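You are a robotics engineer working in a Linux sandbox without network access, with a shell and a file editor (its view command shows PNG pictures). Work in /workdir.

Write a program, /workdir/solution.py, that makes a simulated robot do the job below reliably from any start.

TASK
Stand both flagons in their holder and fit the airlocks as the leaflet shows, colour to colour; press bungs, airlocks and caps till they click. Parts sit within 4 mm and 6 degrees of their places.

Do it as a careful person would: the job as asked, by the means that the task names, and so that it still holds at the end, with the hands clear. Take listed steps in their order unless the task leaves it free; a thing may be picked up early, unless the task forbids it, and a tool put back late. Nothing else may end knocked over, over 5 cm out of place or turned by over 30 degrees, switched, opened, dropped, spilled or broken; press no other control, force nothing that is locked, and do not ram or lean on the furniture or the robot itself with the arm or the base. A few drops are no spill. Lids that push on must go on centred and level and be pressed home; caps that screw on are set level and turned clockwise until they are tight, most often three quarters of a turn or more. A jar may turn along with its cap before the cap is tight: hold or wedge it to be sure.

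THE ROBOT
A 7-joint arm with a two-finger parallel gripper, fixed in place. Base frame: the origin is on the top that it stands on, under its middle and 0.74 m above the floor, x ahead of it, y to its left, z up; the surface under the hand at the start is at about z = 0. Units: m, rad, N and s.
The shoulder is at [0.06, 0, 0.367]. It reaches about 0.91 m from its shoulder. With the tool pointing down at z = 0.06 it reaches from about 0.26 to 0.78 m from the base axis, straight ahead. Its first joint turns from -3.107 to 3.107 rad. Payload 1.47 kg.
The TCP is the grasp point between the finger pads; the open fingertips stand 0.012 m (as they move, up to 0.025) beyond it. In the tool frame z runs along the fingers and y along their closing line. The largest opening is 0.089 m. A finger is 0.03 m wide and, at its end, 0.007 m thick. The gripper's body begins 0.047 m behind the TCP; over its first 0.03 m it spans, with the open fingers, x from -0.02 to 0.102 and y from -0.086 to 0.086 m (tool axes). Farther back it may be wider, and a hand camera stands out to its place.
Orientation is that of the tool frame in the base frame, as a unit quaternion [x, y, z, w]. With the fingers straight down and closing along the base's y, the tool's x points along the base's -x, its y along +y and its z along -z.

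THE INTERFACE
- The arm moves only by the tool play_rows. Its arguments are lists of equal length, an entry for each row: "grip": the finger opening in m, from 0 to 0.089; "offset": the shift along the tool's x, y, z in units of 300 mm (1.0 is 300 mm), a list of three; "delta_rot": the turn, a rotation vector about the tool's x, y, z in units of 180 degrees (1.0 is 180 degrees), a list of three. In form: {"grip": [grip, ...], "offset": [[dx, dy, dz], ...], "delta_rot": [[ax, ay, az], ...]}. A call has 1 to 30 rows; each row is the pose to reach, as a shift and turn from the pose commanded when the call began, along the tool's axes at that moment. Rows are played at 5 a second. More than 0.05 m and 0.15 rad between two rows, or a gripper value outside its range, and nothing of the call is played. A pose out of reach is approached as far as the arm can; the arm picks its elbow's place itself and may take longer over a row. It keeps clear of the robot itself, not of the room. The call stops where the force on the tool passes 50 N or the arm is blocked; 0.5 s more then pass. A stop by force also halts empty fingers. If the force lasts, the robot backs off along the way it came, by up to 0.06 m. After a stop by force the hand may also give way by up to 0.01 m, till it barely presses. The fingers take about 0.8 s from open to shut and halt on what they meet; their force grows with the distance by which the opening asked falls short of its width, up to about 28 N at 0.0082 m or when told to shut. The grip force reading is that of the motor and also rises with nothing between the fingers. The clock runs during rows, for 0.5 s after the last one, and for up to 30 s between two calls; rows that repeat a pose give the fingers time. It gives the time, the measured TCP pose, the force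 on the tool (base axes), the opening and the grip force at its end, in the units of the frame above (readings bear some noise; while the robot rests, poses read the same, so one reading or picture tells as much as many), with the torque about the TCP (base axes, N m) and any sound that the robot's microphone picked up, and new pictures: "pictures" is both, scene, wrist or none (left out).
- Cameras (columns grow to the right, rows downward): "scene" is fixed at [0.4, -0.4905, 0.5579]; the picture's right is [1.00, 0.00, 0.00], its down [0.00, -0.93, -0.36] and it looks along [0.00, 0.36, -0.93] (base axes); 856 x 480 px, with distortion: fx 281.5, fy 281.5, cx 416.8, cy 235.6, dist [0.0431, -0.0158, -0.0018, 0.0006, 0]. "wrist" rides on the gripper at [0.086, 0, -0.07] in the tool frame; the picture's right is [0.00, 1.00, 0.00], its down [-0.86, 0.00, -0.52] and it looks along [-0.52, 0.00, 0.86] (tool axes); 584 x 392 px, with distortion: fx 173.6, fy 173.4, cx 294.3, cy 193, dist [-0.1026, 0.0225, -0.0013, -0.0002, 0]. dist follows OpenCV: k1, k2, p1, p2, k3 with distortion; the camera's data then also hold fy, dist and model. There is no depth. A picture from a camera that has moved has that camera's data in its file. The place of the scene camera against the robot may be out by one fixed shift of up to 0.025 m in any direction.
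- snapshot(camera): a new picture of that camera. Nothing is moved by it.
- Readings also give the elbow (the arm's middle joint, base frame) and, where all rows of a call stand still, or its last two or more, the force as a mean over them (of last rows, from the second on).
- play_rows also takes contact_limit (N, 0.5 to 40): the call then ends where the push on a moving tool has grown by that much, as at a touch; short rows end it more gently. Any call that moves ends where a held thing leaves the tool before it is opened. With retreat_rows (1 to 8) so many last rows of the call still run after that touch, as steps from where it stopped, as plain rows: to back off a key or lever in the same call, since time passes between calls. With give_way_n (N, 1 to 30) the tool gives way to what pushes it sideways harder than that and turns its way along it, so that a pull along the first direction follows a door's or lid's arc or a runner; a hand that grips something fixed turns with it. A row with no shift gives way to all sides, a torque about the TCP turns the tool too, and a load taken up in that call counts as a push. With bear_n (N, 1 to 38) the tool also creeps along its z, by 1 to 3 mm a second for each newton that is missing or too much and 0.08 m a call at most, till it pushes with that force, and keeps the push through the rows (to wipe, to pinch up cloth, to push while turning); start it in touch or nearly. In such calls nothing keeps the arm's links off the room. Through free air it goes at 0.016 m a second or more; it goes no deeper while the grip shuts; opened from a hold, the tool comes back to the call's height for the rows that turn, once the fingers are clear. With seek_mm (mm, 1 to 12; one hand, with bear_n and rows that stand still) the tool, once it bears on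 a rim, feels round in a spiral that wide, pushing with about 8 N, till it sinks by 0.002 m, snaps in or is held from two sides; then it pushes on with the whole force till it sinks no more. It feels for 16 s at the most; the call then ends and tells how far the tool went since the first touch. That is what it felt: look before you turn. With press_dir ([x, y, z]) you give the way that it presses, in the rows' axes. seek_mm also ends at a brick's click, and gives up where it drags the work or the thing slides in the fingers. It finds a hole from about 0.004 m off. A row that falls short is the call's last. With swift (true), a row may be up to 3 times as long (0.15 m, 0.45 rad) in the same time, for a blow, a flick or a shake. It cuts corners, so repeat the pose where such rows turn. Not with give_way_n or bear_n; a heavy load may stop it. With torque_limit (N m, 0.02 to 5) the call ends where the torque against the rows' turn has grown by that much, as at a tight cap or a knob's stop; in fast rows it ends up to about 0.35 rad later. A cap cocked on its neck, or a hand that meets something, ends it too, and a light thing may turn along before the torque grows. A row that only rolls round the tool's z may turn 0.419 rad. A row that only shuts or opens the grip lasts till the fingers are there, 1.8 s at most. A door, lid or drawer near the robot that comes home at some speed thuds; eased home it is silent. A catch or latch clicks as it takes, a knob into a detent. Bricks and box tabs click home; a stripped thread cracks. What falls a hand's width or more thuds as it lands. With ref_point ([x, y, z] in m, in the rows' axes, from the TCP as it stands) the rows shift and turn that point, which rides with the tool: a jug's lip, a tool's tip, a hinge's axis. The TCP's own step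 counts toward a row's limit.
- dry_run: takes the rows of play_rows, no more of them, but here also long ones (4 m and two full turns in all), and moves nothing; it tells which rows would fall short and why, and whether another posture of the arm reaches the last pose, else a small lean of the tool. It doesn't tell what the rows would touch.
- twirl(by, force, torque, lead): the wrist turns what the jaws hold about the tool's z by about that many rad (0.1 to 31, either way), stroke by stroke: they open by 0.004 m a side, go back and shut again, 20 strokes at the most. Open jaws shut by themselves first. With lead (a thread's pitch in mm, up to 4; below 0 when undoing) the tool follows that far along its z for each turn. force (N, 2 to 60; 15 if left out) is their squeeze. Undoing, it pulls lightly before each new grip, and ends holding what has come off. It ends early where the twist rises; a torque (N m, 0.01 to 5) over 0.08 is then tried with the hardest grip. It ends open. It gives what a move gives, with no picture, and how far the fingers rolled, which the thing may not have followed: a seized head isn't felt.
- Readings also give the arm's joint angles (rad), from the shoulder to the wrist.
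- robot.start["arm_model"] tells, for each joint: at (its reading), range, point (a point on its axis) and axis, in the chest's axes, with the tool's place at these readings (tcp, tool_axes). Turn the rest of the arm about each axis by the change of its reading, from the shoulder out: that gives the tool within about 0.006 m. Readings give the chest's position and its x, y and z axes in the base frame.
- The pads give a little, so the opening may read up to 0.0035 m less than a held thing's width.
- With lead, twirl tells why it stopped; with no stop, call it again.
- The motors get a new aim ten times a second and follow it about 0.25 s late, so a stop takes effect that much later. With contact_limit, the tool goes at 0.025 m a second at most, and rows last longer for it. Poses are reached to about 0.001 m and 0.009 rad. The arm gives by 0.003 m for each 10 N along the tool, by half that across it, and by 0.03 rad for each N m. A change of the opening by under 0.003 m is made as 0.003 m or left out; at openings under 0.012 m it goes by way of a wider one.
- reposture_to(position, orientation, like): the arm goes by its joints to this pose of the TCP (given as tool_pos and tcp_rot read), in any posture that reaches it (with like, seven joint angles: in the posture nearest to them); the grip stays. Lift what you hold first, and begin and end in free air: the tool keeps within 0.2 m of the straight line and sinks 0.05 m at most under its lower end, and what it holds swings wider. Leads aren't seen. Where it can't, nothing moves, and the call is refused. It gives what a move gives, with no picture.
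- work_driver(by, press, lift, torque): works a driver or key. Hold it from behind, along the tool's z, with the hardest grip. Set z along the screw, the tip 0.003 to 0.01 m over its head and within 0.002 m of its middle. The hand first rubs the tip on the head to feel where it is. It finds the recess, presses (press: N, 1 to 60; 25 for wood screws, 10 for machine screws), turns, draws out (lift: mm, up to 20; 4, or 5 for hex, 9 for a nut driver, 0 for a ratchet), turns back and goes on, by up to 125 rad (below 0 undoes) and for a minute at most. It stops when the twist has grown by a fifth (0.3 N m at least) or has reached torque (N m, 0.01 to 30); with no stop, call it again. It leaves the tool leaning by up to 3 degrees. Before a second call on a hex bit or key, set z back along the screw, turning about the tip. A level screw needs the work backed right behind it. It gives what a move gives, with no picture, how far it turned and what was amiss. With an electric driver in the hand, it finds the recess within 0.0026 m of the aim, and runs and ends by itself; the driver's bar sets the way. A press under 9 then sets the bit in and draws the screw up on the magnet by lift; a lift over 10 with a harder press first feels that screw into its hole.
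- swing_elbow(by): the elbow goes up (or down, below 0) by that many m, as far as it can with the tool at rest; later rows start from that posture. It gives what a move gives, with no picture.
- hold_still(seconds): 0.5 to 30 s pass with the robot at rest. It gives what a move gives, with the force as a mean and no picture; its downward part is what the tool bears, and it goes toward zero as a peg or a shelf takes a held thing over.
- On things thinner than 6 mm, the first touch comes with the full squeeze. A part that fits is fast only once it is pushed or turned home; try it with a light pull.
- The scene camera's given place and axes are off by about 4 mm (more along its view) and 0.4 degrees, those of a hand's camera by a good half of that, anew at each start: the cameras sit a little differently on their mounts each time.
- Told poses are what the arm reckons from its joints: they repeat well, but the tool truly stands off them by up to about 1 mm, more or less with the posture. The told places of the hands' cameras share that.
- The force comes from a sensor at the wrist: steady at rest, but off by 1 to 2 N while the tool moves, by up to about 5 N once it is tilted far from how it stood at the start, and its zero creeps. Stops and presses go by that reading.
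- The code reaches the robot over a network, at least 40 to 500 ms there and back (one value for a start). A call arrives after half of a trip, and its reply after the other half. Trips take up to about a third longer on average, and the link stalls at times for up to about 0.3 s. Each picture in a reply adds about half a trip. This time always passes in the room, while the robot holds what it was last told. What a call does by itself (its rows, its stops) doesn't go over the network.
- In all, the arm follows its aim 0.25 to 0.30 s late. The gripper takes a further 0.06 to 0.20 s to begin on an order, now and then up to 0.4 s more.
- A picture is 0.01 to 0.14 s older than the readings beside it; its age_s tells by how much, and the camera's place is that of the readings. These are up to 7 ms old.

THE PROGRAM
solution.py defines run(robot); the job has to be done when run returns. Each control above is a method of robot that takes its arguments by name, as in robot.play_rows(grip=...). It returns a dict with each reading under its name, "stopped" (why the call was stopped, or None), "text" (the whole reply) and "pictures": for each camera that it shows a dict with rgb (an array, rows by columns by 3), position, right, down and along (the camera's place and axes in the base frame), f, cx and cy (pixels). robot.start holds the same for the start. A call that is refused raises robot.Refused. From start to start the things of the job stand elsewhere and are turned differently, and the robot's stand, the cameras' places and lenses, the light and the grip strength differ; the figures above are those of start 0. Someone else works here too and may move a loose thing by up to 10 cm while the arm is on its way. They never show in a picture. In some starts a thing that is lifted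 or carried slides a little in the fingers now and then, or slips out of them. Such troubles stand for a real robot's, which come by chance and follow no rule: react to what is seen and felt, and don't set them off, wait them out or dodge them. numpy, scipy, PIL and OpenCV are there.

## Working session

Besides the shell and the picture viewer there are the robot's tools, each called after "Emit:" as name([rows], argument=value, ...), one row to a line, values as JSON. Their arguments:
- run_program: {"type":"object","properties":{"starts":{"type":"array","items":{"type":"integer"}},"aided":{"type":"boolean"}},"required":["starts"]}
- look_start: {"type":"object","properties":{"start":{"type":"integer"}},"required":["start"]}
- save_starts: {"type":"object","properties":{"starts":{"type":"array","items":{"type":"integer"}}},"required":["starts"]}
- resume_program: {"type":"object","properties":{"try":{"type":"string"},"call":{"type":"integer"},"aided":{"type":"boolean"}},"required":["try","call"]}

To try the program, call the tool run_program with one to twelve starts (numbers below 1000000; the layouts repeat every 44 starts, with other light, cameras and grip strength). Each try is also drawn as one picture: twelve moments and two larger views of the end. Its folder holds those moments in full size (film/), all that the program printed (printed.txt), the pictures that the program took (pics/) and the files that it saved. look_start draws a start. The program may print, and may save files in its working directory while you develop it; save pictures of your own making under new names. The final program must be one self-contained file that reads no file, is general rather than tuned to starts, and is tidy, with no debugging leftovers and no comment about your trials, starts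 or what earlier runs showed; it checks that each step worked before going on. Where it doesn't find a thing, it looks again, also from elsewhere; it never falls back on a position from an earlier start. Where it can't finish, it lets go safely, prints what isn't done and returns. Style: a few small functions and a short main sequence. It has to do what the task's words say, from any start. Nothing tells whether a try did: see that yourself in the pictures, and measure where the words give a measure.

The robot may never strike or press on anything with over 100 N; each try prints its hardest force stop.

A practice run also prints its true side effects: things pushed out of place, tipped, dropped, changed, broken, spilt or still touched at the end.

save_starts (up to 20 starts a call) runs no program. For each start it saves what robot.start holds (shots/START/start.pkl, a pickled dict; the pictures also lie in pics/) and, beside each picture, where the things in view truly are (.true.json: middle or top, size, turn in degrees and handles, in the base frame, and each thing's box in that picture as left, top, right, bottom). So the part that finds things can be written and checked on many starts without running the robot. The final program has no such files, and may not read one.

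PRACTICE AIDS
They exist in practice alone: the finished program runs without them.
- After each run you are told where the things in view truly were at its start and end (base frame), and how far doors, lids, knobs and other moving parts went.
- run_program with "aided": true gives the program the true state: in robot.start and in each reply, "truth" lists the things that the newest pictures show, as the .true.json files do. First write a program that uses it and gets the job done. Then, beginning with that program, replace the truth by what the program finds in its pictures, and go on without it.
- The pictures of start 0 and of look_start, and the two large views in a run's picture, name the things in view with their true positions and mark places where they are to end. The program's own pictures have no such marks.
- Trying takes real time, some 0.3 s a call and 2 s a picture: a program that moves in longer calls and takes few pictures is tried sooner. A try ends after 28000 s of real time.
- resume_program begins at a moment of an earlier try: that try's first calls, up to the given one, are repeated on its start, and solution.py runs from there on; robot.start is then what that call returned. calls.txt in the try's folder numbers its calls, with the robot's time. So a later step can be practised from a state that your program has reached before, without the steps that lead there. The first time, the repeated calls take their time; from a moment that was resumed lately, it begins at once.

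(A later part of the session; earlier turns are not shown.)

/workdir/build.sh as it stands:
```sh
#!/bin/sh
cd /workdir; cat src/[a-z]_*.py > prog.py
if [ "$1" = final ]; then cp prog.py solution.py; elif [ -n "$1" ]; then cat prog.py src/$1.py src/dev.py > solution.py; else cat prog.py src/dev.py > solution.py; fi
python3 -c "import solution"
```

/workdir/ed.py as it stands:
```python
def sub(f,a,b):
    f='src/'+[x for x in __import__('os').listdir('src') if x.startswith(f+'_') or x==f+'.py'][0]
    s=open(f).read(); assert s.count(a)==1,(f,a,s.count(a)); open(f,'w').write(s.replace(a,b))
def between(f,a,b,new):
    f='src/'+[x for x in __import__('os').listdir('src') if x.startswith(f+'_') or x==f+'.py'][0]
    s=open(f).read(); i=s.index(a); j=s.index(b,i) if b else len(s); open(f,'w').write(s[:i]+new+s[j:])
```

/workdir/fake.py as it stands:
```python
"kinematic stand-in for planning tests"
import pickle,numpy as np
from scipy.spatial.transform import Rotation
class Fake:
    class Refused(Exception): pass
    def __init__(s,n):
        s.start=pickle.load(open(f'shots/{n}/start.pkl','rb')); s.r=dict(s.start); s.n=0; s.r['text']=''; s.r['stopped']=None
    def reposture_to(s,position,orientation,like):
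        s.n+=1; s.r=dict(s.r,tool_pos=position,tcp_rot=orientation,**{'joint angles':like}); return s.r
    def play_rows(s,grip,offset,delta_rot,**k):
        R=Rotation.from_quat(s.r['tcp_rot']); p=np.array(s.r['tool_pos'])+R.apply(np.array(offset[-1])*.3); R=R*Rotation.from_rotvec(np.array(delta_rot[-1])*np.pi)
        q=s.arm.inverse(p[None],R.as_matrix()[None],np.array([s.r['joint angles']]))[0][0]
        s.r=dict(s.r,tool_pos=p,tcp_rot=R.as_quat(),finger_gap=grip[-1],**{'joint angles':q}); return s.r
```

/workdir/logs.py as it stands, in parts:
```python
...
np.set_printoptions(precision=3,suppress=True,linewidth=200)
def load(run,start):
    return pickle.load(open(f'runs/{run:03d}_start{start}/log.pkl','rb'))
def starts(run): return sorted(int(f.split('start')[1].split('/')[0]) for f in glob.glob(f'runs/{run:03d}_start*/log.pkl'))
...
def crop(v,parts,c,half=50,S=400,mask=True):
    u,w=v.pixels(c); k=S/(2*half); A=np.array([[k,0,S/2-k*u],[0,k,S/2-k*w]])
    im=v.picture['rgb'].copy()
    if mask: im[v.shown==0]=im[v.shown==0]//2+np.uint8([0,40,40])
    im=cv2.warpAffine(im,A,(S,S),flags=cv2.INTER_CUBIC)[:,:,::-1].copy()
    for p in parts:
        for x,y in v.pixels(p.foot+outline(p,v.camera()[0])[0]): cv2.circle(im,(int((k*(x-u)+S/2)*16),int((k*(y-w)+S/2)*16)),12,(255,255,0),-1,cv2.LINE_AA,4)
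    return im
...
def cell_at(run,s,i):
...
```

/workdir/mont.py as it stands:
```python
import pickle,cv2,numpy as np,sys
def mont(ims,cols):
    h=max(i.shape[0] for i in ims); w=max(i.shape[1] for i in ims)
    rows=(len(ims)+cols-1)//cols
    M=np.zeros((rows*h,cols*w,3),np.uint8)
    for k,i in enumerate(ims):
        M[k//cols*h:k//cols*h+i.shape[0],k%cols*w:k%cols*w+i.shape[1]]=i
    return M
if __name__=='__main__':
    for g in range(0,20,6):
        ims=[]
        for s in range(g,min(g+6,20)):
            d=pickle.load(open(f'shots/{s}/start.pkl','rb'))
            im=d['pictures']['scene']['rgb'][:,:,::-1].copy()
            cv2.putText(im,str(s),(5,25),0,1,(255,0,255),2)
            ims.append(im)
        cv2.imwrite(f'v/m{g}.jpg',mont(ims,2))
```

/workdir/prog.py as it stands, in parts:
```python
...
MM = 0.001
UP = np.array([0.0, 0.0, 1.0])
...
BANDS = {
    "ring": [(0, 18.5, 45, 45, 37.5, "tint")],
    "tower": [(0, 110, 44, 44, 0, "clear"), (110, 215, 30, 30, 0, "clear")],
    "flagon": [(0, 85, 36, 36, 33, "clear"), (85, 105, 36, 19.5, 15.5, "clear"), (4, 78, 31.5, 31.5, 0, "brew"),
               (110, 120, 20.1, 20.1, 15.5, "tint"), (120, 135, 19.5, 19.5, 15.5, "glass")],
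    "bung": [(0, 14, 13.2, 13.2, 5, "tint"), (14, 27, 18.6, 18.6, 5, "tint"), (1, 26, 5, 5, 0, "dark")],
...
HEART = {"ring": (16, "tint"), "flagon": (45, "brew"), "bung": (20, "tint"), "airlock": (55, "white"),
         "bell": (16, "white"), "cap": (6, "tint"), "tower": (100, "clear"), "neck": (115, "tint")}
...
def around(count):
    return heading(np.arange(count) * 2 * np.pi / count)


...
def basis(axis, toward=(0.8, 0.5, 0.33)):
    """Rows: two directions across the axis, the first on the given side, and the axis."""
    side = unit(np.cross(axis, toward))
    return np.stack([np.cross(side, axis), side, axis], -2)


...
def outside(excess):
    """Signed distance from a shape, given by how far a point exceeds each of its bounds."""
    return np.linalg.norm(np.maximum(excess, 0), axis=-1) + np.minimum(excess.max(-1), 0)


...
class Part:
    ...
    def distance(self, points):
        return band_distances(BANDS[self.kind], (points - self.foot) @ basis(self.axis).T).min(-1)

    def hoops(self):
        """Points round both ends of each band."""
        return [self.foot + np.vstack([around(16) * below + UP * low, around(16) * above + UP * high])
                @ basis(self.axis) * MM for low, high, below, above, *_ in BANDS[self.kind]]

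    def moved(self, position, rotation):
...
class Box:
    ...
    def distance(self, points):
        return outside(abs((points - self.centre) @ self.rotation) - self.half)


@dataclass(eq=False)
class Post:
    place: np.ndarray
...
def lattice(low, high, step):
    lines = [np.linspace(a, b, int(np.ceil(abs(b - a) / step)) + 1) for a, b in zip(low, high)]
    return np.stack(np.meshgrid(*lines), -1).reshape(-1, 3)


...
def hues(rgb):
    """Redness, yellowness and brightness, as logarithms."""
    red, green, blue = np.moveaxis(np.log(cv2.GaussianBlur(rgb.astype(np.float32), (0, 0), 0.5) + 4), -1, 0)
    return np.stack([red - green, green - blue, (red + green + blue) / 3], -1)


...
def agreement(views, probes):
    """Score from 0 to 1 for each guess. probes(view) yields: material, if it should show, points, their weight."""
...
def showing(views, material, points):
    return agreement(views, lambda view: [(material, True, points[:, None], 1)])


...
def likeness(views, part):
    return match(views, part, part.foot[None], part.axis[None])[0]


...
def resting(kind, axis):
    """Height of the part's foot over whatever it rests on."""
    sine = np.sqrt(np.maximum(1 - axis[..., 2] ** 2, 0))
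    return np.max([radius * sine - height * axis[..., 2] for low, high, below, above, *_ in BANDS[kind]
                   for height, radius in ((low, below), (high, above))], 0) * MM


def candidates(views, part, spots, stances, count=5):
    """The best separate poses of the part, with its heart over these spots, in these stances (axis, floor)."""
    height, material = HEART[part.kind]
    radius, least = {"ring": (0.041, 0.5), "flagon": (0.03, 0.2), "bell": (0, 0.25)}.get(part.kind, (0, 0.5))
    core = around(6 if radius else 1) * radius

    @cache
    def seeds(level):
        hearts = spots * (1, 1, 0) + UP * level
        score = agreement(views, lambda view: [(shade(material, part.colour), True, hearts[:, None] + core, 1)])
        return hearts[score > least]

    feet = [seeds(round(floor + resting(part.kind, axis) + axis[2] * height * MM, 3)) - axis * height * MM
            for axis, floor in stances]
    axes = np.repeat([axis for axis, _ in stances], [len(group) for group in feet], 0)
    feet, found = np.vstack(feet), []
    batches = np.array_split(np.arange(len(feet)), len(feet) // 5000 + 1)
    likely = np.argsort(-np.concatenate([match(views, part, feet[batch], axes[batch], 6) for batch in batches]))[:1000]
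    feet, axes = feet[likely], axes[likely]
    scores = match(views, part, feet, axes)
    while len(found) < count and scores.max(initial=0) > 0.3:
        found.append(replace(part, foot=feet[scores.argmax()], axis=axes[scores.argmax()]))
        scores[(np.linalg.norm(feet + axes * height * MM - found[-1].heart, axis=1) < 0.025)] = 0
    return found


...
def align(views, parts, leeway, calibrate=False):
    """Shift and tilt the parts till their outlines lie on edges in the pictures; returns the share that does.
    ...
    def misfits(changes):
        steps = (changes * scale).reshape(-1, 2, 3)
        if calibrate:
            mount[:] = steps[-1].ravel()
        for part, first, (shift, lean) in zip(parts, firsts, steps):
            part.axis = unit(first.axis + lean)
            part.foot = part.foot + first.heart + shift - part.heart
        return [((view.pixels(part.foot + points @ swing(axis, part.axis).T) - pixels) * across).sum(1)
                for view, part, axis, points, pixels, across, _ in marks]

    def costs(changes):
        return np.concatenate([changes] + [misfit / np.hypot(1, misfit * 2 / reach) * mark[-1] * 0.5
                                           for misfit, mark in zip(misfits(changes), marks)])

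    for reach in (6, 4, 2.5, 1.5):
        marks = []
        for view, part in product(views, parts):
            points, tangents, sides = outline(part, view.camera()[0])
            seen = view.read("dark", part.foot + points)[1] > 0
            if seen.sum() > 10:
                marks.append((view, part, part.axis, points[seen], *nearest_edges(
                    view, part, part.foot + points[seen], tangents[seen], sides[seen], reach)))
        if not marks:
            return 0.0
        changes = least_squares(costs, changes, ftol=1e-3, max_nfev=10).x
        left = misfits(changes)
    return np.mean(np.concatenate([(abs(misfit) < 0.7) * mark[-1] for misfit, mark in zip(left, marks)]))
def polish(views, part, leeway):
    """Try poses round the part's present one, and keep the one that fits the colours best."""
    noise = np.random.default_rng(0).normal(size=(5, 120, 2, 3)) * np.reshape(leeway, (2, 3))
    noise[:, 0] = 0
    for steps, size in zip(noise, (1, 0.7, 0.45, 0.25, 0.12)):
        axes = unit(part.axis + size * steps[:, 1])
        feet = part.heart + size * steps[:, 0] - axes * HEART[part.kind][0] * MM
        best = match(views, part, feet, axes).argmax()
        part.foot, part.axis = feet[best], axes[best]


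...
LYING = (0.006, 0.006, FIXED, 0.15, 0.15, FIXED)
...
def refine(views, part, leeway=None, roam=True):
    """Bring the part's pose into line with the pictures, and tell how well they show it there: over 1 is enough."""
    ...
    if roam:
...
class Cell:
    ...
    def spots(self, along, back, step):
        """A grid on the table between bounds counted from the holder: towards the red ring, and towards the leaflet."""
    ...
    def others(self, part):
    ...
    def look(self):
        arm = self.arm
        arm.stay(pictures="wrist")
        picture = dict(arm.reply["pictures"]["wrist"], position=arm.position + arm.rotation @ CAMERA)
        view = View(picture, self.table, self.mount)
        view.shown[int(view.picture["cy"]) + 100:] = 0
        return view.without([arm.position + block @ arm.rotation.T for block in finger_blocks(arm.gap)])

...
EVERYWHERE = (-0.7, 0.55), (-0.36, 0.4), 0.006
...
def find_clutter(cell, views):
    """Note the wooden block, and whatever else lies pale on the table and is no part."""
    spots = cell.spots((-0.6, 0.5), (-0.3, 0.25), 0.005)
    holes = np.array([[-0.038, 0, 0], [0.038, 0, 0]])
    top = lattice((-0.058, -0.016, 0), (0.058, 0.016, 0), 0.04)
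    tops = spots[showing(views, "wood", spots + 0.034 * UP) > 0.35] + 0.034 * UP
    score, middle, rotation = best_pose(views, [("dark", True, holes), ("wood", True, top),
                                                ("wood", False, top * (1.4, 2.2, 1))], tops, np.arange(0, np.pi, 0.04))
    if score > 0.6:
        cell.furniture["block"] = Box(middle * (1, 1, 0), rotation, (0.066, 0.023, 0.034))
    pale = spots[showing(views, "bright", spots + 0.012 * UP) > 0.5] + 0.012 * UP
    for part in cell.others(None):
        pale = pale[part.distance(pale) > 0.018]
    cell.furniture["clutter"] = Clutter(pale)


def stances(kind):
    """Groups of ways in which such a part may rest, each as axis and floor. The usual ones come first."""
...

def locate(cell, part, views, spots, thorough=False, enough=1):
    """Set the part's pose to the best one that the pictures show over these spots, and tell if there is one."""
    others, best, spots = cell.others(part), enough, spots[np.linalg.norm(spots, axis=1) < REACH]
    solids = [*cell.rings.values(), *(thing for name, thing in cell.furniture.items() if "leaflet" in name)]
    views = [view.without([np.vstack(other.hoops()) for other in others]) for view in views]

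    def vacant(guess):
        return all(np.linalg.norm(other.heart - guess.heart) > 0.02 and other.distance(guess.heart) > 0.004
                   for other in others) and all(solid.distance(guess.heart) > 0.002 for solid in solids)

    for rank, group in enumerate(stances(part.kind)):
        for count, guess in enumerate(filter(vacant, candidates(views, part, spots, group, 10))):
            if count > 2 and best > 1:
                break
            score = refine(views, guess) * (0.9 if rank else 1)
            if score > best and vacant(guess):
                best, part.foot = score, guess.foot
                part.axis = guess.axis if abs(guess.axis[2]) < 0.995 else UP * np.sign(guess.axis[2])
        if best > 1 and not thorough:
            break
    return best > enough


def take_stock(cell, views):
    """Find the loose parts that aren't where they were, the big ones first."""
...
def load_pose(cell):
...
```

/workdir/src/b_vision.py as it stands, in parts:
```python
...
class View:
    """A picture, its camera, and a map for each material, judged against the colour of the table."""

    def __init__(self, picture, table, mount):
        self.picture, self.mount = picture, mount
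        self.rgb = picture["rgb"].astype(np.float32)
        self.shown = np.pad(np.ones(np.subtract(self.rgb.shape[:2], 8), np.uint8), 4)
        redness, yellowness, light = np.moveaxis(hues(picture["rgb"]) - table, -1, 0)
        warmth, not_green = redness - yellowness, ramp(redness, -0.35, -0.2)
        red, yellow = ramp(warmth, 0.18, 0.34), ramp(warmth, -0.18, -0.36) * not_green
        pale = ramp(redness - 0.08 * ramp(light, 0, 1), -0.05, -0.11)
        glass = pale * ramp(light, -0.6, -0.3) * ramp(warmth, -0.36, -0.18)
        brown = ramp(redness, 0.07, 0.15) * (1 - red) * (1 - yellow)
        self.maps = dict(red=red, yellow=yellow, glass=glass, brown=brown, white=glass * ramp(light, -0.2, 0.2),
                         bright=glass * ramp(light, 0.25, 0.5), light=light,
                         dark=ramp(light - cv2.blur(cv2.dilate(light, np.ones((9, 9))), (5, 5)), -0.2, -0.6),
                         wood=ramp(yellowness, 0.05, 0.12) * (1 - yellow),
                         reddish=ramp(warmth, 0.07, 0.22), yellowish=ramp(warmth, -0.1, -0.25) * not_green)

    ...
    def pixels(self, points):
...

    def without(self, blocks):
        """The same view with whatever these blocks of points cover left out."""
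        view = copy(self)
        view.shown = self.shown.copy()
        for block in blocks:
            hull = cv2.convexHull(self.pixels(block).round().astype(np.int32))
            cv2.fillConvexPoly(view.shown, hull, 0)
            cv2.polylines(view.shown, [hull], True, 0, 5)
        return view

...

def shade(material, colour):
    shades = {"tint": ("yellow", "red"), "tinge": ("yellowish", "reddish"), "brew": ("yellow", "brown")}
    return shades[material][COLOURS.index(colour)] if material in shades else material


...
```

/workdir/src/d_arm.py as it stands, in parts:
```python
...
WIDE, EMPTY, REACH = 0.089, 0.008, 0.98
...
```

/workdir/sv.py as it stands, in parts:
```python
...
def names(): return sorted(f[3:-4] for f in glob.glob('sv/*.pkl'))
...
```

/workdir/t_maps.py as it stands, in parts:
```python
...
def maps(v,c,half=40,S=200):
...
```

```bash
cd /workdir && cat ed.py && cat > e1.py <<'E'
from ed import *
sub('b','''    """A picture, its camera, and a map for each material, judged against the colour of the table."""
''','''    """A picture, its camera, and a map for each material, judged against the colour of the table.

    cover tells for each pixel the height under which nothing can be seen there."""
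''')
sub('b','''        self.shown = np.pad(np.ones(np.subtract(self.rgb.shape[:2], 8), np.uint8), 4)
''','''        self.cover = np.pad(np.full(np.subtract(self.rgb.shape[:2], 8), -1.0), 4, constant_values=1)
''')
between('b','    def without(self','def shade(','''    def without(self, blocks, under=1):
        """The same view with whatever these blocks of points cover left out, up to this height."""
        view, cover = copy(self), np.full_like(self.cover, -1)
        for block in blocks:
            hull = cv2.convexHull(self.pixels(block).round().astype(np.int32))
            cv2.fillConvexPoly(cover, hull, under)
            cv2.polylines(cover, [hull], True, under, 5)
        view.cover = np.maximum(self.cover, cover)
        return view

    def read(self, material, points):
        """How much the material shows at these points, and whether they are in sight."""
        height, width = self.cover.shape
        u, v = np.moveaxis(np.clip(self.pixels(points) + 0.5, 0, (width - 1, height - 1)).astype(int), -1, 0)
        return self.maps[material][v, u], points[..., 2] > self.cover[v, u]


''')
sub('c','''view.read("dark", part.foot + points)[1] > 0''','''view.read("dark", part.foot + points)[1]''')
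sub('a','''        return outside(abs((points - self.centre) @ self.rotation) - self.half)
''','''        return outside(abs((points - self.centre) @ self.rotation) - self.half)

    def top(self):
        return self.centre + lattice(np.multiply(self.half, (-1, -1, 1)), self.half, 0.03) @ self.rotation.T
''')
sub('e','''        view.shown[int(view.picture["cy"]) + 100:] = 0
''','''        view.cover[int(view.picture["cy"]) + 100:] = 1
        if "block" in self.furniture:
            view = view.without([self.furniture["block"].top()], under=0.03)
''')
E
python3 e1.py; grep -n "shown" src/[a-z]_*.py logs.py sv.py t13.py fake.py | cut -c1-150; sed -n '/def without/,/^def shade/p' src/b_vision.py | tail -8; cat sv.py t13.py
```

```text
def sub(f,a,b):
    f='src/'+[x for x in __import__('os').listdir('src') if x.startswith(f+'_') or x==f+'.py'][0]
    s=open(f).read(); assert s.count(a)==1,(f,a,s.count(a)); open(f,'w').write(s.replace(a,b))
def between(f,a,b,new):
    f='src/'+[x for x in __import__('os').listdir('src') if x.startswith(f+'_') or x==f+'.py'][0]
    s=open(f).read(); i=s.index(a); j=s.index(b,i) if b else len(s); open(f,'w').write(s[:i]+new+s[j:])
src/c_fit.py:36:    shown = np.clip([sample(view.maps[shade(band[5], part.colour)]) for band in opaque(part.kind)], 0, 1)
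src/c_fit.py:37:    shown = shown[np.where(sides < 0, sides[:, ::-1], sides), np.arange(len(points))[:, None]]
src/c_fit.py:38:    shown = np.where(sides[..., None] < 0, 1 - shown, shown)
src/c_fit.py:39:    fitting = 0.15 + shown[:, 0, :-14] * shown[:, 1, 14:]
logs.py:11:    v=v.without([d['p']+b@d['R'].T for b in finger_blocks(d['gap'])]); v.shown[int(v.picture['cy'])+100:]=0
logs.py:29:    if mask: im[v.shown==0]=im[v.shown==0]//2+np.uint8([0,40,40])
    def read(self, material, points):
        """How much the material shows at these points, and whether they are in sight."""
        height, width = self.cover.shape
        u, v = np.moveaxis(np.clip(self.pixels(points) + 0.5, 0, (width - 1, height - 1)).astype(int), -1, 0)
        return self.maps[material][v, u], points[..., 2] > self.cover[v, u]


def shade(material, colour):
from logs import *
import logs
def names(): return sorted(f[3:-4] for f in glob.glob('sv/*.pkl'))
def survey_of(n):
    L,I=pickle.load(open(f'sv/{n}.pkl','rb')); old=logs.load; logs.load=lambda *a:L
    cell,_=cell_at(0,int(n.split('_')[1]),I[-1]+1); logs.load=old
    return cell,[view(L[i],cell.mount) for i in I],truths(L[:I[-1]+1])
from sv import *
import sys,time
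for n in names()[int(sys.argv[1])::2]:
    cell,V,T=survey_of(n); cell.done=[]; old=dict(cell.furniture); cell.set_holder(*cell.rings.values())
    for k in ('next leaflet','block','clutter'): cell.furniture.pop(k,None)
    for p in cell.parts: p.foot=None
    find_leaflets(cell,V); take_stock(cell,V); find_clutter(cell,V); o=[]
    for k in ('leaflet','next leaflet','block'):
        a,b=old.get(k),cell.furniture.get(k)
        if (a is None)!=(b is None) or a and np.linalg.norm(a.centre-b.centre)>.012: o.append(f'{k} {a and a.centre} -> {b and b.centre}')
    a,b=old['clutter'].tree.n,cell.furniture['clutter'].tree.n
    if b>a*1.3+10: o.append(f'clutter {a}->{b}')
    for p in cell.parts:
        if p.foot is None: o.append(f'MISSING {p}'); continue
        x,e=true_of(T,p); tilt=np.degrees(np.arccos(p.axis[2]))
        if not x or np.linalg.norm(e)>3.5 or abs(tilt-x['tilt'])>8: o.append(f"{p} {e} tilt {tilt:.0f}/{x and x['tilt']}")
    print(n,*o,flush=True)
```

```bash
cd /workdir && python3 - <<'E'
s=open('logs.py').read()
s=s.replace("v.shown[int(v.picture['cy'])+100:]=0\n","v.cover[int(v.picture['cy'])+100:]=1\n    if BLOCK and 'block' in (d['furniture'] or {}): v=v.without([Box(**d['furniture']['block']).top()],under=.03)\n")
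s=s.replace("im[v.shown==0]=im[v.shown==0]//2","im[v.cover>0]=im[v.cover>0]//2").replace("def load(run","BLOCK=True\ndef load(run")
open('logs.py','w').write(s)
E
./build.sh; cat > t19.py <<'E'
from logs import *
import logs
cell,L=cell_at(42,92461,94); c=np.array([.510,-.328,.011]); p=cell.parts[7]
print('block',cell.furniture['block'].centre, 'clutter n',cell.furniture['clutter'].tree.n)
for q in ([.825,-.38,.011],[.335,-.24,.011],[.587,-.24,.011],[.831,-.24,.011],c): print(q,cell.furniture['clutter'].distance(np.array(q)))
_r=prog.refine; S=[]
def r2(v,g,*a,**k):
    s=_r(v,g,*a,**k); S.append((s,g.heart.copy(),g.axis.copy())); return s
prog.refine=r2
for I,loc in (([91,92,93],1),(range(94,102),0),([116,117,118],1),([148,149,150],1),([161,162,163],1),([148,149,150,151,152],1)):
  for logs.BLOCK in (False,True):
    V=[view(L[i]) for i in I]; p.foot=None; S.clear()
    ok=locate(cell,p,V,c+lattice((-.18,-.18,0),(.18,.18,0),.005) if loc else cell.spots(*EVERYWHERE),thorough=True)
    t=max([s for s in S if np.linalg.norm(s[1]-c)<.02],key=lambda s:s[0],default=None); f=max([s for s in S if np.linalg.norm(s[1]-c)>=.02],key=lambda s:s[0],default=None)
    print(list(I)[0],logs.BLOCK,ok,'true',t and (round(t[0],2),(t[1]-c)*1e3,t[2]),'false',f and (round(f[0],2),f[1]),flush=True)
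E
timeout 550 python3 t19.py
```

```text
block [ 0.461 -0.366  0.   ] clutter n 644
[0.825, -0.38, 0.011] -0.0029361657430094826
[0.335, -0.24, 0.011] 0.23719878712528597
[0.587, -0.24, 0.011] 0.23248075067223348
[0.831, -0.24, 0.011] -0.0035337263581900562
[ 0.51  -0.328  0.011] 0.15391810844716053
91 False False true (np.float64(1.0), array([ 3.204,  0.115, -5.925]), array([-0.085, -0.992,  0.091])) false (np.float64(0.82), array([ 0.664, -0.476,  0.039]))
91 True False true (np.float64(0.86), array([ 3.994, -0.848, -7.402]), array([-0.172, -0.972,  0.162])) false (np.float64(0.82), array([ 0.664, -0.476,  0.039]))
94 False False true (np.float64(0.39), array([0.057, 5.484, 5.   ]), array([-0.,  0.,  1.])) false (np.float64(1.01), array([ 0.823, -0.357,  0.024]))
94 True False true (np.float64(0.42), array([0.056, 5.46 , 4.971]), array([-0., -0.,  1.])) false (np.float64(1.01), array([ 0.823, -0.357,  0.024]))
116 False False true (np.float64(0.3), array([3.6  , 5.621, 5.018]), array([-0., -0.,  1.])) false (np.float64(0.83), array([ 0.584, -0.473,  0.04 ]))
116 True False true (np.float64(0.3), array([3.6  , 5.621, 5.018]), array([-0., -0.,  1.])) false (np.float64(0.83), array([ 0.584, -0.473,  0.04 ]))
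148 False False true None false (np.float64(0.89), array([ 0.587, -0.239,  0.016]))
148 True False true None false (np.float64(0.89), array([ 0.587, -0.239,  0.016]))
161 False True true (np.float64(0.58), array([-0.331,  6.395,  5.012]), array([-0.,  0.,  1.])) false (np.float64(1.14), array([ 0.586, -0.237,  0.002]))
161 True True true (np.float64(0.58), array([-0.331,  6.395,  5.012]), array([-0.,  0.,  1.])) false (np.float64(1.14), array([ 0.586, -0.237,  0.002]))
148 False False true None false (np.float64(0.71), array([ 0.409, -0.49 ,  0.025]))
148 True False true None false (np.float64(0.71), array([ 0.409, -0.49 ,  0.025]))
```

```bash
cd /workdir && cat > t20.py <<'E'
from logs import *
import logs
cell,L=cell_at(42,92461,94); c=np.array([.510,-.328,.011]); p=cell.parts[7]
print([ (x['centre'],x.get('yaw'),x['tilt'],x.get('size')) for d in L[94:] for x in d['truth'] or [] if 'bell' in x['name'] and x['centre'][2]<.1][:1])
print([ x for d in L[94:] for x in d['truth'] or [] if 'block' in x['name']][:1], cell.furniture['block'].rotation[:,0])
ims=[]
for I in ([91,92,93],range(94,102),[116,117,118],[148,149,150],[161,162,163]):
    V=[view(L[i]).without([np.vstack(o.hoops()) for o in cell.others(p)]) for i in I]
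    for ax in (1,-1):
        a=np.array([0,ax,0.]); g=Part('bell','red',c-a*.015,a); l0=likeness(V,g); seed=showing(V,'white',g.heart[None])[0]
        s=align(V,[g],LYING); print(list(I)[0],ax,'seed %.2f like %.2f -> %.2f share %.2f'%(seed,l0,likeness(V,g),s),(g.heart-c)*1e3,g.axis)
    for v,i in zip(V,I):
        a=crop(v,[g],c,25,150); v2=copy(v); v2.picture=dict(v.picture,rgb=np.repeat((v.maps['white']*255).astype(np.uint8)[...,None],3,2))
        b=crop(v2,[],c,25,150); cv2.putText(a,str(i),(3,15),0,.5,(255,0,255),1); ims.append(np.vstack([a,b]))
cv2.imwrite('v/a.jpg',mont(ims,10))
E
timeout 550 python3 t20.py
```

```text
[([0.51, -0.328, 0.011], 179.0, 90, [0.022, 0.022, 0.032])]
[{'name': 'airlock block', 'centre': [0.46, -0.367, 0.017], 'size': [0.13, 0.045, 0.034], 'yaw': 180.0, 'tilt': 0, 'foot_top_z': [0.0, 0.034]}] [-0.998  0.062  0.   ]
91 1 seed 0.91 like 0.65 -> 0.67 share 0.38 [0.467 1.525 0.   ] [0.01 1.   0.  ]
91 -1 seed 0.95 like 0.65 -> 0.68 share 0.38 [ 0.466 -0.078  0.   ] [-0.011 -1.    -0.   ]
94 1 seed 0.82 like 0.73 -> 0.72 share 0.57 [0.802 0.716 0.   ] [ 0.021  1.    -0.   ]
94 -1 seed 0.75 like 0.73 -> 0.74 share 0.52 [ 0.776 -0.537  0.   ] [-0.023 -1.    -0.   ]
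116 1 seed 0.66 like 0.60 -> 0.60 share 0.34 [ 0.383  1.056 -0.   ] [0.009 1.    0.   ]
116 -1 seed 0.66 like 0.62 -> 0.62 share 0.36 [ 0.387 -0.408 -0.   ] [-0.006 -1.    -0.   ]
148 1 seed 0.63 like 0.60 -> 0.56 share 0.28 [0.605 0.607 0.   ] [ 0.016  1.    -0.   ]
148 -1 seed 0.64 like 0.61 -> 0.60 share 0.36 [ 0.609 -0.699  0.   ] [-0.011 -1.     0.   ]
161 1 seed 0.57 like 0.62 -> 0.63 share 0.37 [0.492 0.963 0.   ] [0.023 1.    0.   ]
161 -1 seed 0.49 like 0.64 -> 0.62 share 0.44 [ 0.441 -0.497  0.   ] [-0.025 -1.    -0.   ]
```

View /workdir/v/a.jpg

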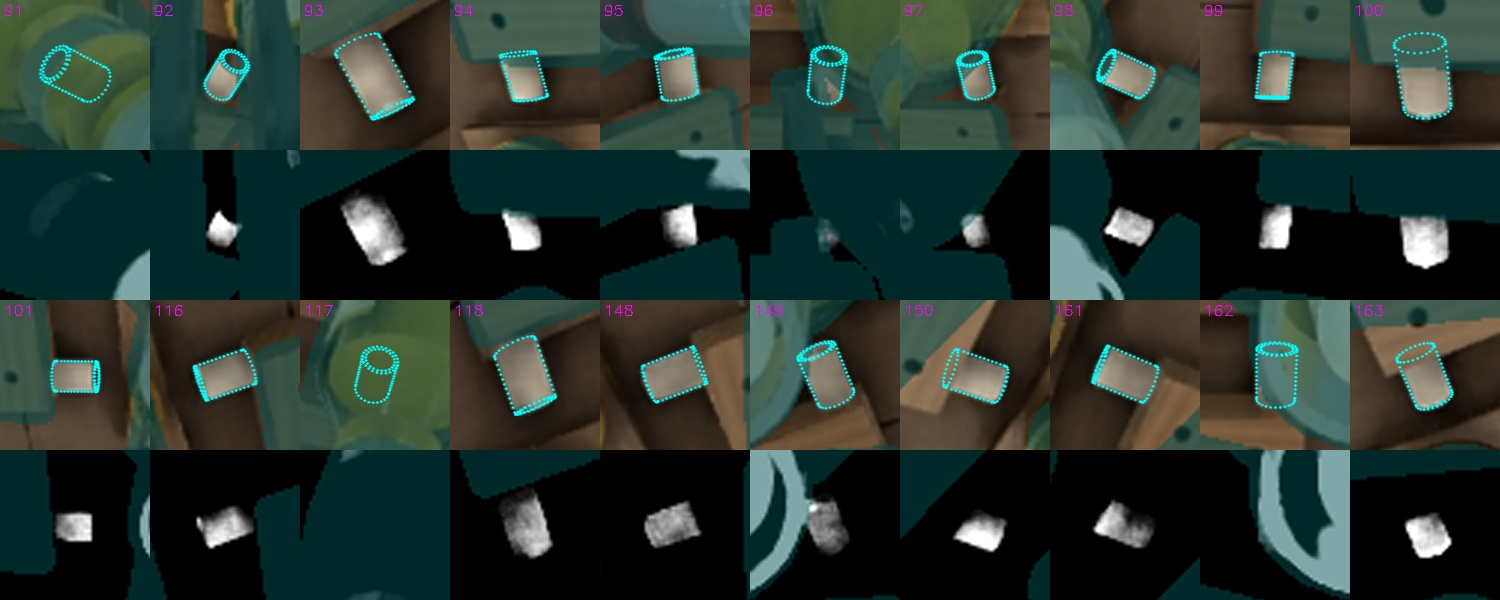

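```bash
cd /workdir && cat > t21.py <<'E'
from logs import *
import sys
for run in (40,42):
  for s in starts(run):
    L=load(run,s); last=None; T=None
    for i,d in enumerate(L):
        for x in d['truth'] or []:
            if 'block' in x['name']: T=x
        b=(d['furniture'] or {}).get('block')
        if b and (last is None or np.any(b['centre']!=last)):
            last=b['centre']; e=(last-T['centre'])[:2]*1e3; a=(np.degrees(np.arctan2(b['rotation'][1,0],b['rotation'][0,0]))-T['yaw']+90)%180-90
            if np.linalg.norm(e)>4 or abs(a)>4: print(run,s,i,e,round(a))
    if last is None: print(run,s,'no block')
E
timeout 550 python3 t21.py
```

```text
40 277823 9 [4.873 3.439] -5
42 92461 146 [  0.984 -13.995] -17
42 879523 9 [4.202 1.515] -8
```

```bash
cd /workdir && grep -n "hoops()" src/[a-z]_*.py src/dev.py *.py | grep -v "^prog\|^solution\|^final" | cut -c1-170
```

```text
src/e_cell.py:63:        near = np.vstack([block for gap in gaps for block in finger_blocks(gap)] + (load.hoops() if load else []))
src/f_find.py:107:    views = [view.without([np.vstack(other.hoops()) for other in others]) for view in views]
src/g_hand.py:114:        others = [np.vstack(other.hoops()) for other in cell.others(part) if other.top[2] > part.heart[2] + 0.04]
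src/g_hand.py:153:    seen, views = replace(base), [view.without([np.vstack(load_pose(cell).hoops())])]
src/g_hand.py:183:    arm.shift(UP * max(np.vstack(load.hoops())[:, 2].max() + 0.015 - lowest, 0.05), 0.01)
src/g_hand.py:265:    swept = np.vstack(part.hoops()) + ways[:, None, None] * np.linspace(0.2, 1, 9)[:, None, None]
src/g_hand.py:274:    arm, hoops, cell.target = cell.arm, np.vstack(part.hoops()), part
t12.py:12:        W=[v.without([np.vstack(o.hoops()) for o in others]) for v in V]; tr=[];fa=[(0,0)]
t20.py:8:    V=[view(L[i]).without([np.vstack(o.hoops()) for o in cell.others(p)]) for i in I]
t_close.py:14:        v=view(d).without([np.vstack(o.hoops()) for o in P if o is not p and o.top[2]>p.heart[2]+.04])
t_hem.py:18:        pts=np.vstack(p.hoops()+[p.foot+np.outer(np.linspace(0,p.length,10),p.axis)]+[ (h[:16]+h[16:])/2 for h in p.hoops()])
t_mouth.py:10:    v=view(d).without([np.vstack(h.hoops())]); q=replace(b); a=align([v],[q],STANDING); T=truths([d])
```

```bash
cd /workdir && cat > e2.py <<'E'
from ed import *
sub('a','''        return [self.foot + np.vstack([around(16) * below + UP * low, around(16) * above + UP * high])
                @ basis(self.axis) * MM for low, high, below, above, *_ in BANDS[self.kind]]
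''','''        circles = [around(16) * radius + UP * height for low, high, below, above, *_ in BANDS[self.kind]
                   for height, radius in ((low, below), (high, above))]
        return self.foot + np.vstack(circles) @ basis(self.axis) * MM
''')
sub('e','(load.hoops() if load else [])','([load.hoops()] if load else [])')
sub('f','[np.vstack(other.hoops()) for other in others]','[other.hoops() for other in others]')
sub('g','[np.vstack(other.hoops()) for other','[other.hoops() for other')
sub('g','[np.vstack(load_pose(cell).hoops())]','[load_pose(cell).hoops()]')
sub('g','np.vstack(load.hoops())[:, 2]','load.hoops()[:, 2]')
sub('g','swept = np.vstack(part.hoops())','swept = part.hoops()')
sub('g','cell.arm, np.vstack(part.hoops()), part','cell.arm, part.hoops(), part')
E
python3 e2.py; ./build.sh; cat > t22.py <<'E'
from logs import *
import logs
cell,L=cell_at(42,92461,94); c=np.array([.510,-.328,.011]); p=cell.parts[7]
for I,loc in ((range(94,102),0),([91,92,93],1),([116,117,118],1)):
    V=[view(L[i]).without([o.hoops() for o in cell.others(p)]) for i in I]
    spots=c+lattice((-.18,-.18,0),(.18,.18,0),.005) if loc else cell.spots(*EVERYWHERE)
    spots=spots[np.linalg.norm(spots,axis=1)<REACH]
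    C=candidates(V,p,spots,stances('bell')[1],25); print('set',list(I)[0])
    for g in C: print('  ',g.heart,'%.2f'%likeness(V,g),'leaflet' if min(t.distance(g.heart) for n,t in cell.furniture.items() if 'leaflet' in n)<.002 else '','clutter %.3f'%cell.furniture['clutter'].distance(g.heart),'TRUE' if np.linalg.norm(g.heart-c)<.02 else '')
E
timeout 550 python3 t22.py
```

```text
set 94
   [ 0.671 -0.503  0.041] 0.76 leaflet clutter 0.024 
   [ 0.82  -0.353  0.025] 0.75  clutter 0.007 
   [ 0.856 -0.365  0.025] 0.74  clutter 0.007 
   [ 0.856 -0.198  0.011] 0.74  clutter -0.002 
   [ 0.677 -0.497  0.011] 0.73 leaflet clutter 0.002 
   [ 0.832 -0.377  0.011] 0.73  clutter -0.002 
   [ 0.856 -0.257  0.025] 0.73  clutter 0.007 
   [ 0.641 -0.491  0.011] 0.73 leaflet clutter -0.003 
   [ 0.222 -0.623  0.025] 0.73  clutter 0.135 
   [ 0.276 -0.492  0.025] 0.72  clutter 0.007 
   [ 0.509 -0.33   0.011] 0.72  clutter 0.152 TRUE
   [ 0.575 -0.503  0.041] 0.72 leaflet clutter 0.024 
   [ 0.82  -0.204  0.025] 0.72  clutter 0.007 
   [ 0.21  -0.576  0.025] 0.71  clutter 0.097 
   [ 0.527 -0.515  0.041] 0.70 leaflet clutter 0.031 
   [ 0.479 -0.515  0.041] 0.70 leaflet clutter 0.031 
   [ 0.539 -0.491  0.011] 0.69 leaflet clutter -0.002 
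   [ 0.671 -0.563  0.025] 0.69 leaflet clutter 0.069 
   [ 0.826 -0.281  0.011] 0.69  clutter -0.003 
   [0.664 0.095 0.025] 0.68  clutter 0.323 
   [ 0.569 -0.491  0.011] 0.68 leaflet clutter -0.002 
   [0.407 0.083 0.041] 0.68  clutter 0.369 
   [ 0.198 -0.594  0.011] 0.68  clutter 0.119 
   [ 0.181 -0.618  0.011] 0.67  clutter 0.149 
   [ 0.623 -0.479  0.025] 0.67  clutter 0.008 
set 91
   [ 0.665 -0.473  0.041] 0.79  clutter 0.025 
   [ 0.575 -0.498  0.041] 0.77  clutter 0.023 
   [ 0.665 -0.498  0.041] 0.77  clutter 0.023 
   [ 0.415 -0.468  0.041] 0.75  clutter 0.028 
   [ 0.405 -0.508  0.011] 0.75 leaflet clutter 0.013 
   [ 0.575 -0.493  0.011] 0.74 leaflet clutter -0.002 
   [ 0.675 -0.503  0.011] 0.73 leaflet clutter 0.008 
   [ 0.645 -0.488  0.011] 0.69 leaflet clutter -0.001 
   [ 0.415 -0.488  0.025] 0.69  clutter 0.007 
   [ 0.51  -0.323  0.011] 0.69  clutter 0.159 TRUE
   [ 0.575 -0.453  0.041] 0.68  clutter 0.037 
   [ 0.39  -0.488  0.025] 0.67  clutter 0.007 
   [ 0.625 -0.508  0.041] 0.66 leaflet clutter 0.027 
   [ 0.375 -0.508  0.011] 0.64 leaflet clutter 0.013 
   [ 0.565 -0.473  0.025] 0.64  clutter 0.011 
   [ 0.39  -0.458  0.041] 0.64  clutter 0.034 
   [ 0.55  -0.488  0.011] 0.64 leaflet clutter -0.002 
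   [ 0.55  -0.448  0.041] 0.63  clutter 0.041 
   [ 0.34  -0.238  0.011] 0.63  clutter 0.239 
   [ 0.335 -0.488  0.041] 0.63  clutter 0.023 
   [ 0.615 -0.488  0.011] 0.60 leaflet clutter -0.001 
   [ 0.63  -0.468  0.025] 0.59  clutter 0.015 
   [ 0.34  -0.458  0.041] 0.58  clutter 0.030 
   [ 0.59  -0.478  0.025] 0.56  clutter 0.008 
   [ 0.335 -0.508  0.025] 0.55 leaflet clutter 0.015 
set 116
   [ 0.675 -0.498  0.025] 0.78 leaflet clutter 0.008 
   [ 0.585 -0.473  0.041] 0.76  clutter 0.025 
   [ 0.645 -0.488  0.011] 0.76 leaflet clutter -0.001 
   [ 0.575 -0.503  0.041] 0.75 leaflet clutter 0.024 
   [ 0.64  -0.468  0.041] 0.73  clutter 0.027 
   [ 0.415 -0.488  0.025] 0.72  clutter 0.007 
   [ 0.475 -0.493  0.011] 0.72 leaflet clutter -0.002 
   [ 0.495 -0.468  0.041] 0.71  clutter 0.027 
   [ 0.575 -0.493  0.011] 0.71 leaflet clutter -0.002 
   [ 0.665 -0.473  0.041] 0.69  clutter 0.025 
   [ 0.445 -0.488  0.025] 0.69  clutter 0.007 
   [ 0.4   -0.503  0.011] 0.68 leaflet clutter 0.008 
   [ 0.43  -0.473  0.041] 0.67  clutter 0.026 
   [ 0.485 -0.508  0.041] 0.67 leaflet clutter 0.026 
   [ 0.625 -0.508  0.041] 0.67 leaflet clutter 0.027 
   [ 0.6   -0.488  0.011] 0.66 leaflet clutter -0.001 
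   [ 0.62  -0.478  0.025] 0.66  clutter 0.008 
   [ 0.455 -0.468  0.041] 0.66  clutter 0.028 
   [ 0.39  -0.483  0.025] 0.66  clutter 0.008 
   [ 0.55  -0.488  0.011] 0.65 leaflet clutter -0.002 
   [ 0.43  -0.503  0.011] 0.62 leaflet clutter 0.008 
   [ 0.34  -0.493  0.041] 0.62  clutter 0.023 
   [ 0.525 -0.488  0.011] 0.61 leaflet clutter -0.002 
   [ 0.555 -0.468  0.041] 0.60  clutter 0.027 
   [ 0.53  -0.503  0.041] 0.60 leaflet clutter 0.024 
```

```bash
cd /workdir && python3 - <<'E'
import json,glob,numpy as np
r=[];o=[]
for s in range(44):
    T={}
    for f in glob.glob(f'shots/{s}/pics/*.true.json'):
        t=json.load(open(f)); t=t.get('things',t) if isinstance(t,dict) else t
        for x in t: T[x['name']]=x
    h=[x for n,x in T.items() if 'holder' in n]; b=T.get('airlock block')
    if h and b:
        c=np.array(h[0]['centre'][:2]); a=np.radians(b['yaw']); u=np.array([np.cos(a),np.sin(a)])*.065
        r.append(max(np.linalg.norm(np.array(b['centre'][:2])+k*u-c) for k in (1,-1)))
        for n,x in T.items():
            if n.endswith('airlock') and x['centre'][2]>.0185: o.append((s,round(float(np.linalg.norm(np.array(x['centre'][:2])-c)),3),x['centre'][2],x['tilt']))
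print(len(r),np.percentile(r,[0,50,100])); print(o)
E
```

```text
Traceback (most recent call last):
  File "<stdin>", line 14, in <module>
IndexError: index -1 is out of bounds for axis 0 with size 0
```

```bash
cd /workdir && cat > t23.py <<'E'
from sv import *
r=[];o=set()
for n in names():
    L,I=pickle.load(open(f'sv/{n}.pkl','rb')); d=L[I[-1]+1]; c=d['centre'][:2]; T={}
    for e in L[:I[-1]+1]:
        for x in e['truth'] or []: T[x['name']]=x
    b=T.get('airlock block')
    if b:
        a=np.radians(b['yaw']); u=np.array([np.cos(a),np.sin(a)])*.065
        r.append(max(np.linalg.norm(np.array(b['centre'][:2])+k*u-c) for k in (1,-1)))
    for m,x in T.items():
        if m.endswith('airlock') and x['centre'][2]>.0185: o.add((int(n.split('_')[1])%44,round(float(np.linalg.norm(np.array(x['centre'][:2])-c)),2),x['centre'][2],x['tilt']))
print(len(r),np.percentile(r,[0,50,100])); print(sorted(o)); print(sorted({int(n.split('_')[1])%44 for n in names()}))
E
timeout 500 python3 t23.py
```

```text
67 [0.131 0.141 0.178]
[(0, 0.25, 0.028, 90), (7, 0.07, 0.049, 0), (7, 0.13, 0.051, 0), (13, 0.09, 0.049, 0), (15, 0.06, 0.049, 0), (23, 0.05, 0.029, 90), (27, 0.12, 0.027, 107), (30, 0.08, 0.049, 0), (41, 0.07, 0.049, 0), (42, 0.06, 0.033, 90)]
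[0, 1, 2, 3, 4, 5, 6, 7, 8, 9, 10, 11, 12, 13, 14, 15, 16, 17, 18, 19, 20, 21, 22, 23, 24, 25, 26, 27, 28, 29, 30, 31, 32, 33, 34, 35, 36, 37, 38, 39, 40, 41, 42, 43]
```

```bash
cd /workdir && cat > e3.py <<'E'
from ed import *
between('b','def candidates(','    axes = np.repeat','''def grounded(kind, feet, axes):
    """The feet, raised where the part would reach under the table."""
    return feet + UP * np.maximum(resting(kind, axes) - feet[..., 2], 0)[..., None]


def candidates(views, part, spots, stances, count=5, possible=lambda hearts, floor: True):
    """The best separate poses of the part, with its heart over these spots, in these stances (axis, floor)."""
    height, material = HEART[part.kind]
    radius, least = {"ring": (0.041, 0.5), "flagon": (0.03, 0.2), "bell": (0, 0.25)}.get(part.kind, (0, 0.5))
    core = around(6 if radius else 1) * radius

    @cache
    def seeds(level, floor):
        hearts = spots * (1, 1, 0) + UP * (floor + level)
        score = agreement(views, lambda view: [(shade(material, part.colour), True, hearts[:, None] + core, 1)])
        return hearts[(score > least) & possible(hearts, floor)]

    feet = [seeds(round(resting(part.kind, axis) + axis[2] * height * MM, 3), floor) - axis * height * MM
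            for axis, floor in stances]
''')
sub('c','''            part.foot = part.foot + first.heart + shift - part.heart
''','''            part.foot = grounded(part.kind, part.foot + first.heart + shift - part.heart, part.axis)
''')
sub('c','''        feet = part.heart + size * steps[:, 0] - axes * HEART[part.kind][0] * MM
''','''        feet = grounded(part.kind, part.heart + size * steps[:, 0] - axes * HEART[part.kind][0] * MM, axes)
''')
between('f','def locate(','        if best > 1 and not thorough','''def locate(cell, part, views, spots, thorough=False, enough=1):
    """Set the part's pose to the best one that the pictures show over these spots, and tell if there is one."""
    others, best, spots = cell.others(part), enough, spots[np.linalg.norm(spots, axis=1) < REACH]
    solids = [*cell.rings.values(), *(thing for name, thing in cell.furniture.items() if "leaflet" in name)]
    views = [view.without([other.hoops() for other in others]) for view in views]

    def possible(hearts, floor=0):
        """Clear of the rings and leaflets, and, for a small part, off the table only by the holder and the block."""
        borne = floor == 0 or part.kind == "airlock" or np.linalg.norm(hearts - cell.centre, axis=-1) < 0.19
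        return borne & np.all([solid.distance(hearts) > 0.002 for solid in solids], 0)

    def vacant(guess):
        return possible(guess.heart) and all(np.linalg.norm(other.heart - guess.heart) > 0.02
                                             and other.distance(guess.heart) > 0.004 for other in others)

    for rank, group in enumerate(stances(part.kind)):
        for count, guess in enumerate(filter(vacant, candidates(views, part, spots, group, 10, possible))):
            if count > 2 and best > 1:
                break
            score = refine(views, guess) * (0.9 if rank else 1)
            if score > best and vacant(guess):
                best, part.foot = score, guess.foot
                part.axis = guess.axis if abs(guess.axis[2]) < 0.995 else UP * np.sign(guess.axis[2])
''')
sub('f','''    spots = cell.spots((-0.6, 0.5), (-0.3, 0.25), 0.005)
    holes''','''    spots = cell.spots((-0.6, 0.5), (-0.3, 0.25), 0.005)
    views = [view.without([part.hoops() for part in cell.done]) for view in views]
    holes''')
E
python3 e3.py; ./build.sh; sed -i 's/for logs.BLOCK in (False,True)/for logs.BLOCK in (True,False)[:1+(list(I)[0]>140)][-1:]/' t19.py; cat >> t19.py <<'E'
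for I in (range(94,102),range(136,144),range(153,161)):
    p.foot=c+(0,-.015,0); p.axis=np.array([0,1.,0]); logs.BLOCK=False
    find_clutter(cell,[view(L[i]) for i in I]); b=cell.furniture['block']; print(b.centre,b.rotation[:,0],cell.furniture['clutter'].tree.n)
E
timeout 550 python3 t19.py
```

```text
block [ 0.461 -0.366  0.   ] clutter n 644
[0.825, -0.38, 0.011] -0.0029361657430094826
[0.335, -0.24, 0.011] 0.23719878712528597
[0.587, -0.24, 0.011] 0.23248075067223348
[0.831, -0.24, 0.011] -0.0035337263581900562
[ 0.51  -0.328  0.011] 0.15391810844716053
91 True False true (np.float64(0.56), array([0.768, 1.639, 0.991]), array([-0.262, -0.965,  0.   ])) false (np.float64(0.73), array([ 0.666, -0.491,  0.017]))
94 True False true (np.float64(1.07), array([-0.26 , -0.642,  2.576]), array([ 0.183,  0.964, -0.193])) false (np.float64(0.98), array([ 0.833, -0.375,  0.014]))
116 True False true (np.float64(0.5), array([ 7.508,  1.134, 10.417]), array([ 0.081, -0.995,  0.057])) false (np.float64(0.79), array([ 0.673, -0.499,  0.016]))
148 False False true (np.float64(0.57), array([ 0.194, -0.37 ,  1.172]), array([ 0.11 , -0.99 , -0.085])) false (np.float64(0.89), array([ 0.587, -0.239,  0.016]))
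161 False False true (np.float64(0.89), array([ 0.324, -0.854,  0.969]), array([-0.045, -0.998,  0.04 ])) false (np.float64(0.97), array([ 0.588, -0.24 ,  0.016]))
148 False False true (np.float64(0.19), array([ 0.755, -0.941,  1.478]), array([ 0.598, -0.794, -0.109])) false (np.float64(0.69), array([ 0.632, -0.484,  0.014]))
[ 0.461 -0.366  0.   ] [0.999 0.04  0.   ] 663
[ 0.461 -0.206  0.   ] [-1.     0.022  0.   ] 622
[ 0.461 -0.366  0.   ] [0.999 0.04  0.   ] 575
```

```bash
cd /workdir && cat > t24.py <<'E'
from sv import *
import logs
logs.BLOCK=False
def H(v,pts):
    h=hues(v.picture['rgb'])-v.table; u,w=np.moveaxis(np.clip(v.pixels(pts)+.5,0,(583,391)).astype(int),-1,0); ok=v.read('white',pts)[1]
    return h[w,u][ok]
def vw(d):
    v=view(d); v.table=d['table']; return v
cell,L=cell_at(42,92461,94); c=np.array([.510,-.328,.011]); p=cell.parts[7]; print('table',cell.table)
pts=c+lattice((-.004,-.008,0),(.004,.012,0),.003); b=cell.furniture['block']; top=b.centre+lattice((-.02,-.015,.034),(.02,.015,.034),.005)@b.rotation.T
for i in (93,94,95,98,99,101,116,118,148,149,161,163):
    v=vw(L[i]); print(i,'bell',np.median(H(v,pts),0),'block',np.median(H(v,top),0) if len(H(v,top)) else '', 'table',np.median(H(v,c+(.03,0,-.011)+lattice((0,-.01,0),(.02,.01,0),.005)),0))
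E
timeout 500 python3 t24.py 2>&1 | grep -v Warn
```

```text
table [0.137 0.176 4.653]
93 bell [-0.067 -0.04   0.37 ] block [ 0.118  0.177 -0.089] table [ 0.087  0.097 -0.451]
94 bell [-0.074 -0.049  0.342] block [0.094 0.131 0.052] table [ 0.09   0.098 -0.445]
95 bell [-0.074 -0.047  0.254] block [ 0.133  0.215 -0.163] table [ 0.086  0.096 -0.559]
98 bell [-0.066 -0.04   0.358] block [ 0.124  0.195 -0.106] table [ 0.094  0.089 -0.488]
99 bell [-0.074 -0.043  0.369] block [ 0.121  0.185 -0.087] table [ 0.086  0.091 -0.491]
101 bell [-0.067 -0.046  0.374] block [ 0.123  0.194 -0.066] table [ 0.082  0.087 -0.453]
116 bell [-0.074 -0.041  0.24 ] block [ 0.13   0.206 -0.194] table [ 0.088  0.091 -0.579]
118 bell [-0.065 -0.035  0.267] block [ 0.129  0.2   -0.139] table [ 0.087  0.094 -0.531]
148 bell [-0.07  -0.04   0.205] block [ 0.114  0.163 -0.106] table [ 0.091  0.091 -0.561]
149 bell [-0.064 -0.036  0.19 ] block [ 0.131  0.203 -0.245] table [ 0.096  0.102 -0.701]
161 bell [-0.066 -0.041  0.202] block [ 0.128  0.193 -0.113] table [ 0.09   0.09  -0.521]
163 bell [-0.072 -0.048  0.269] block [0.078 0.097 0.015] table [ 0.09   0.096 -0.502]
```

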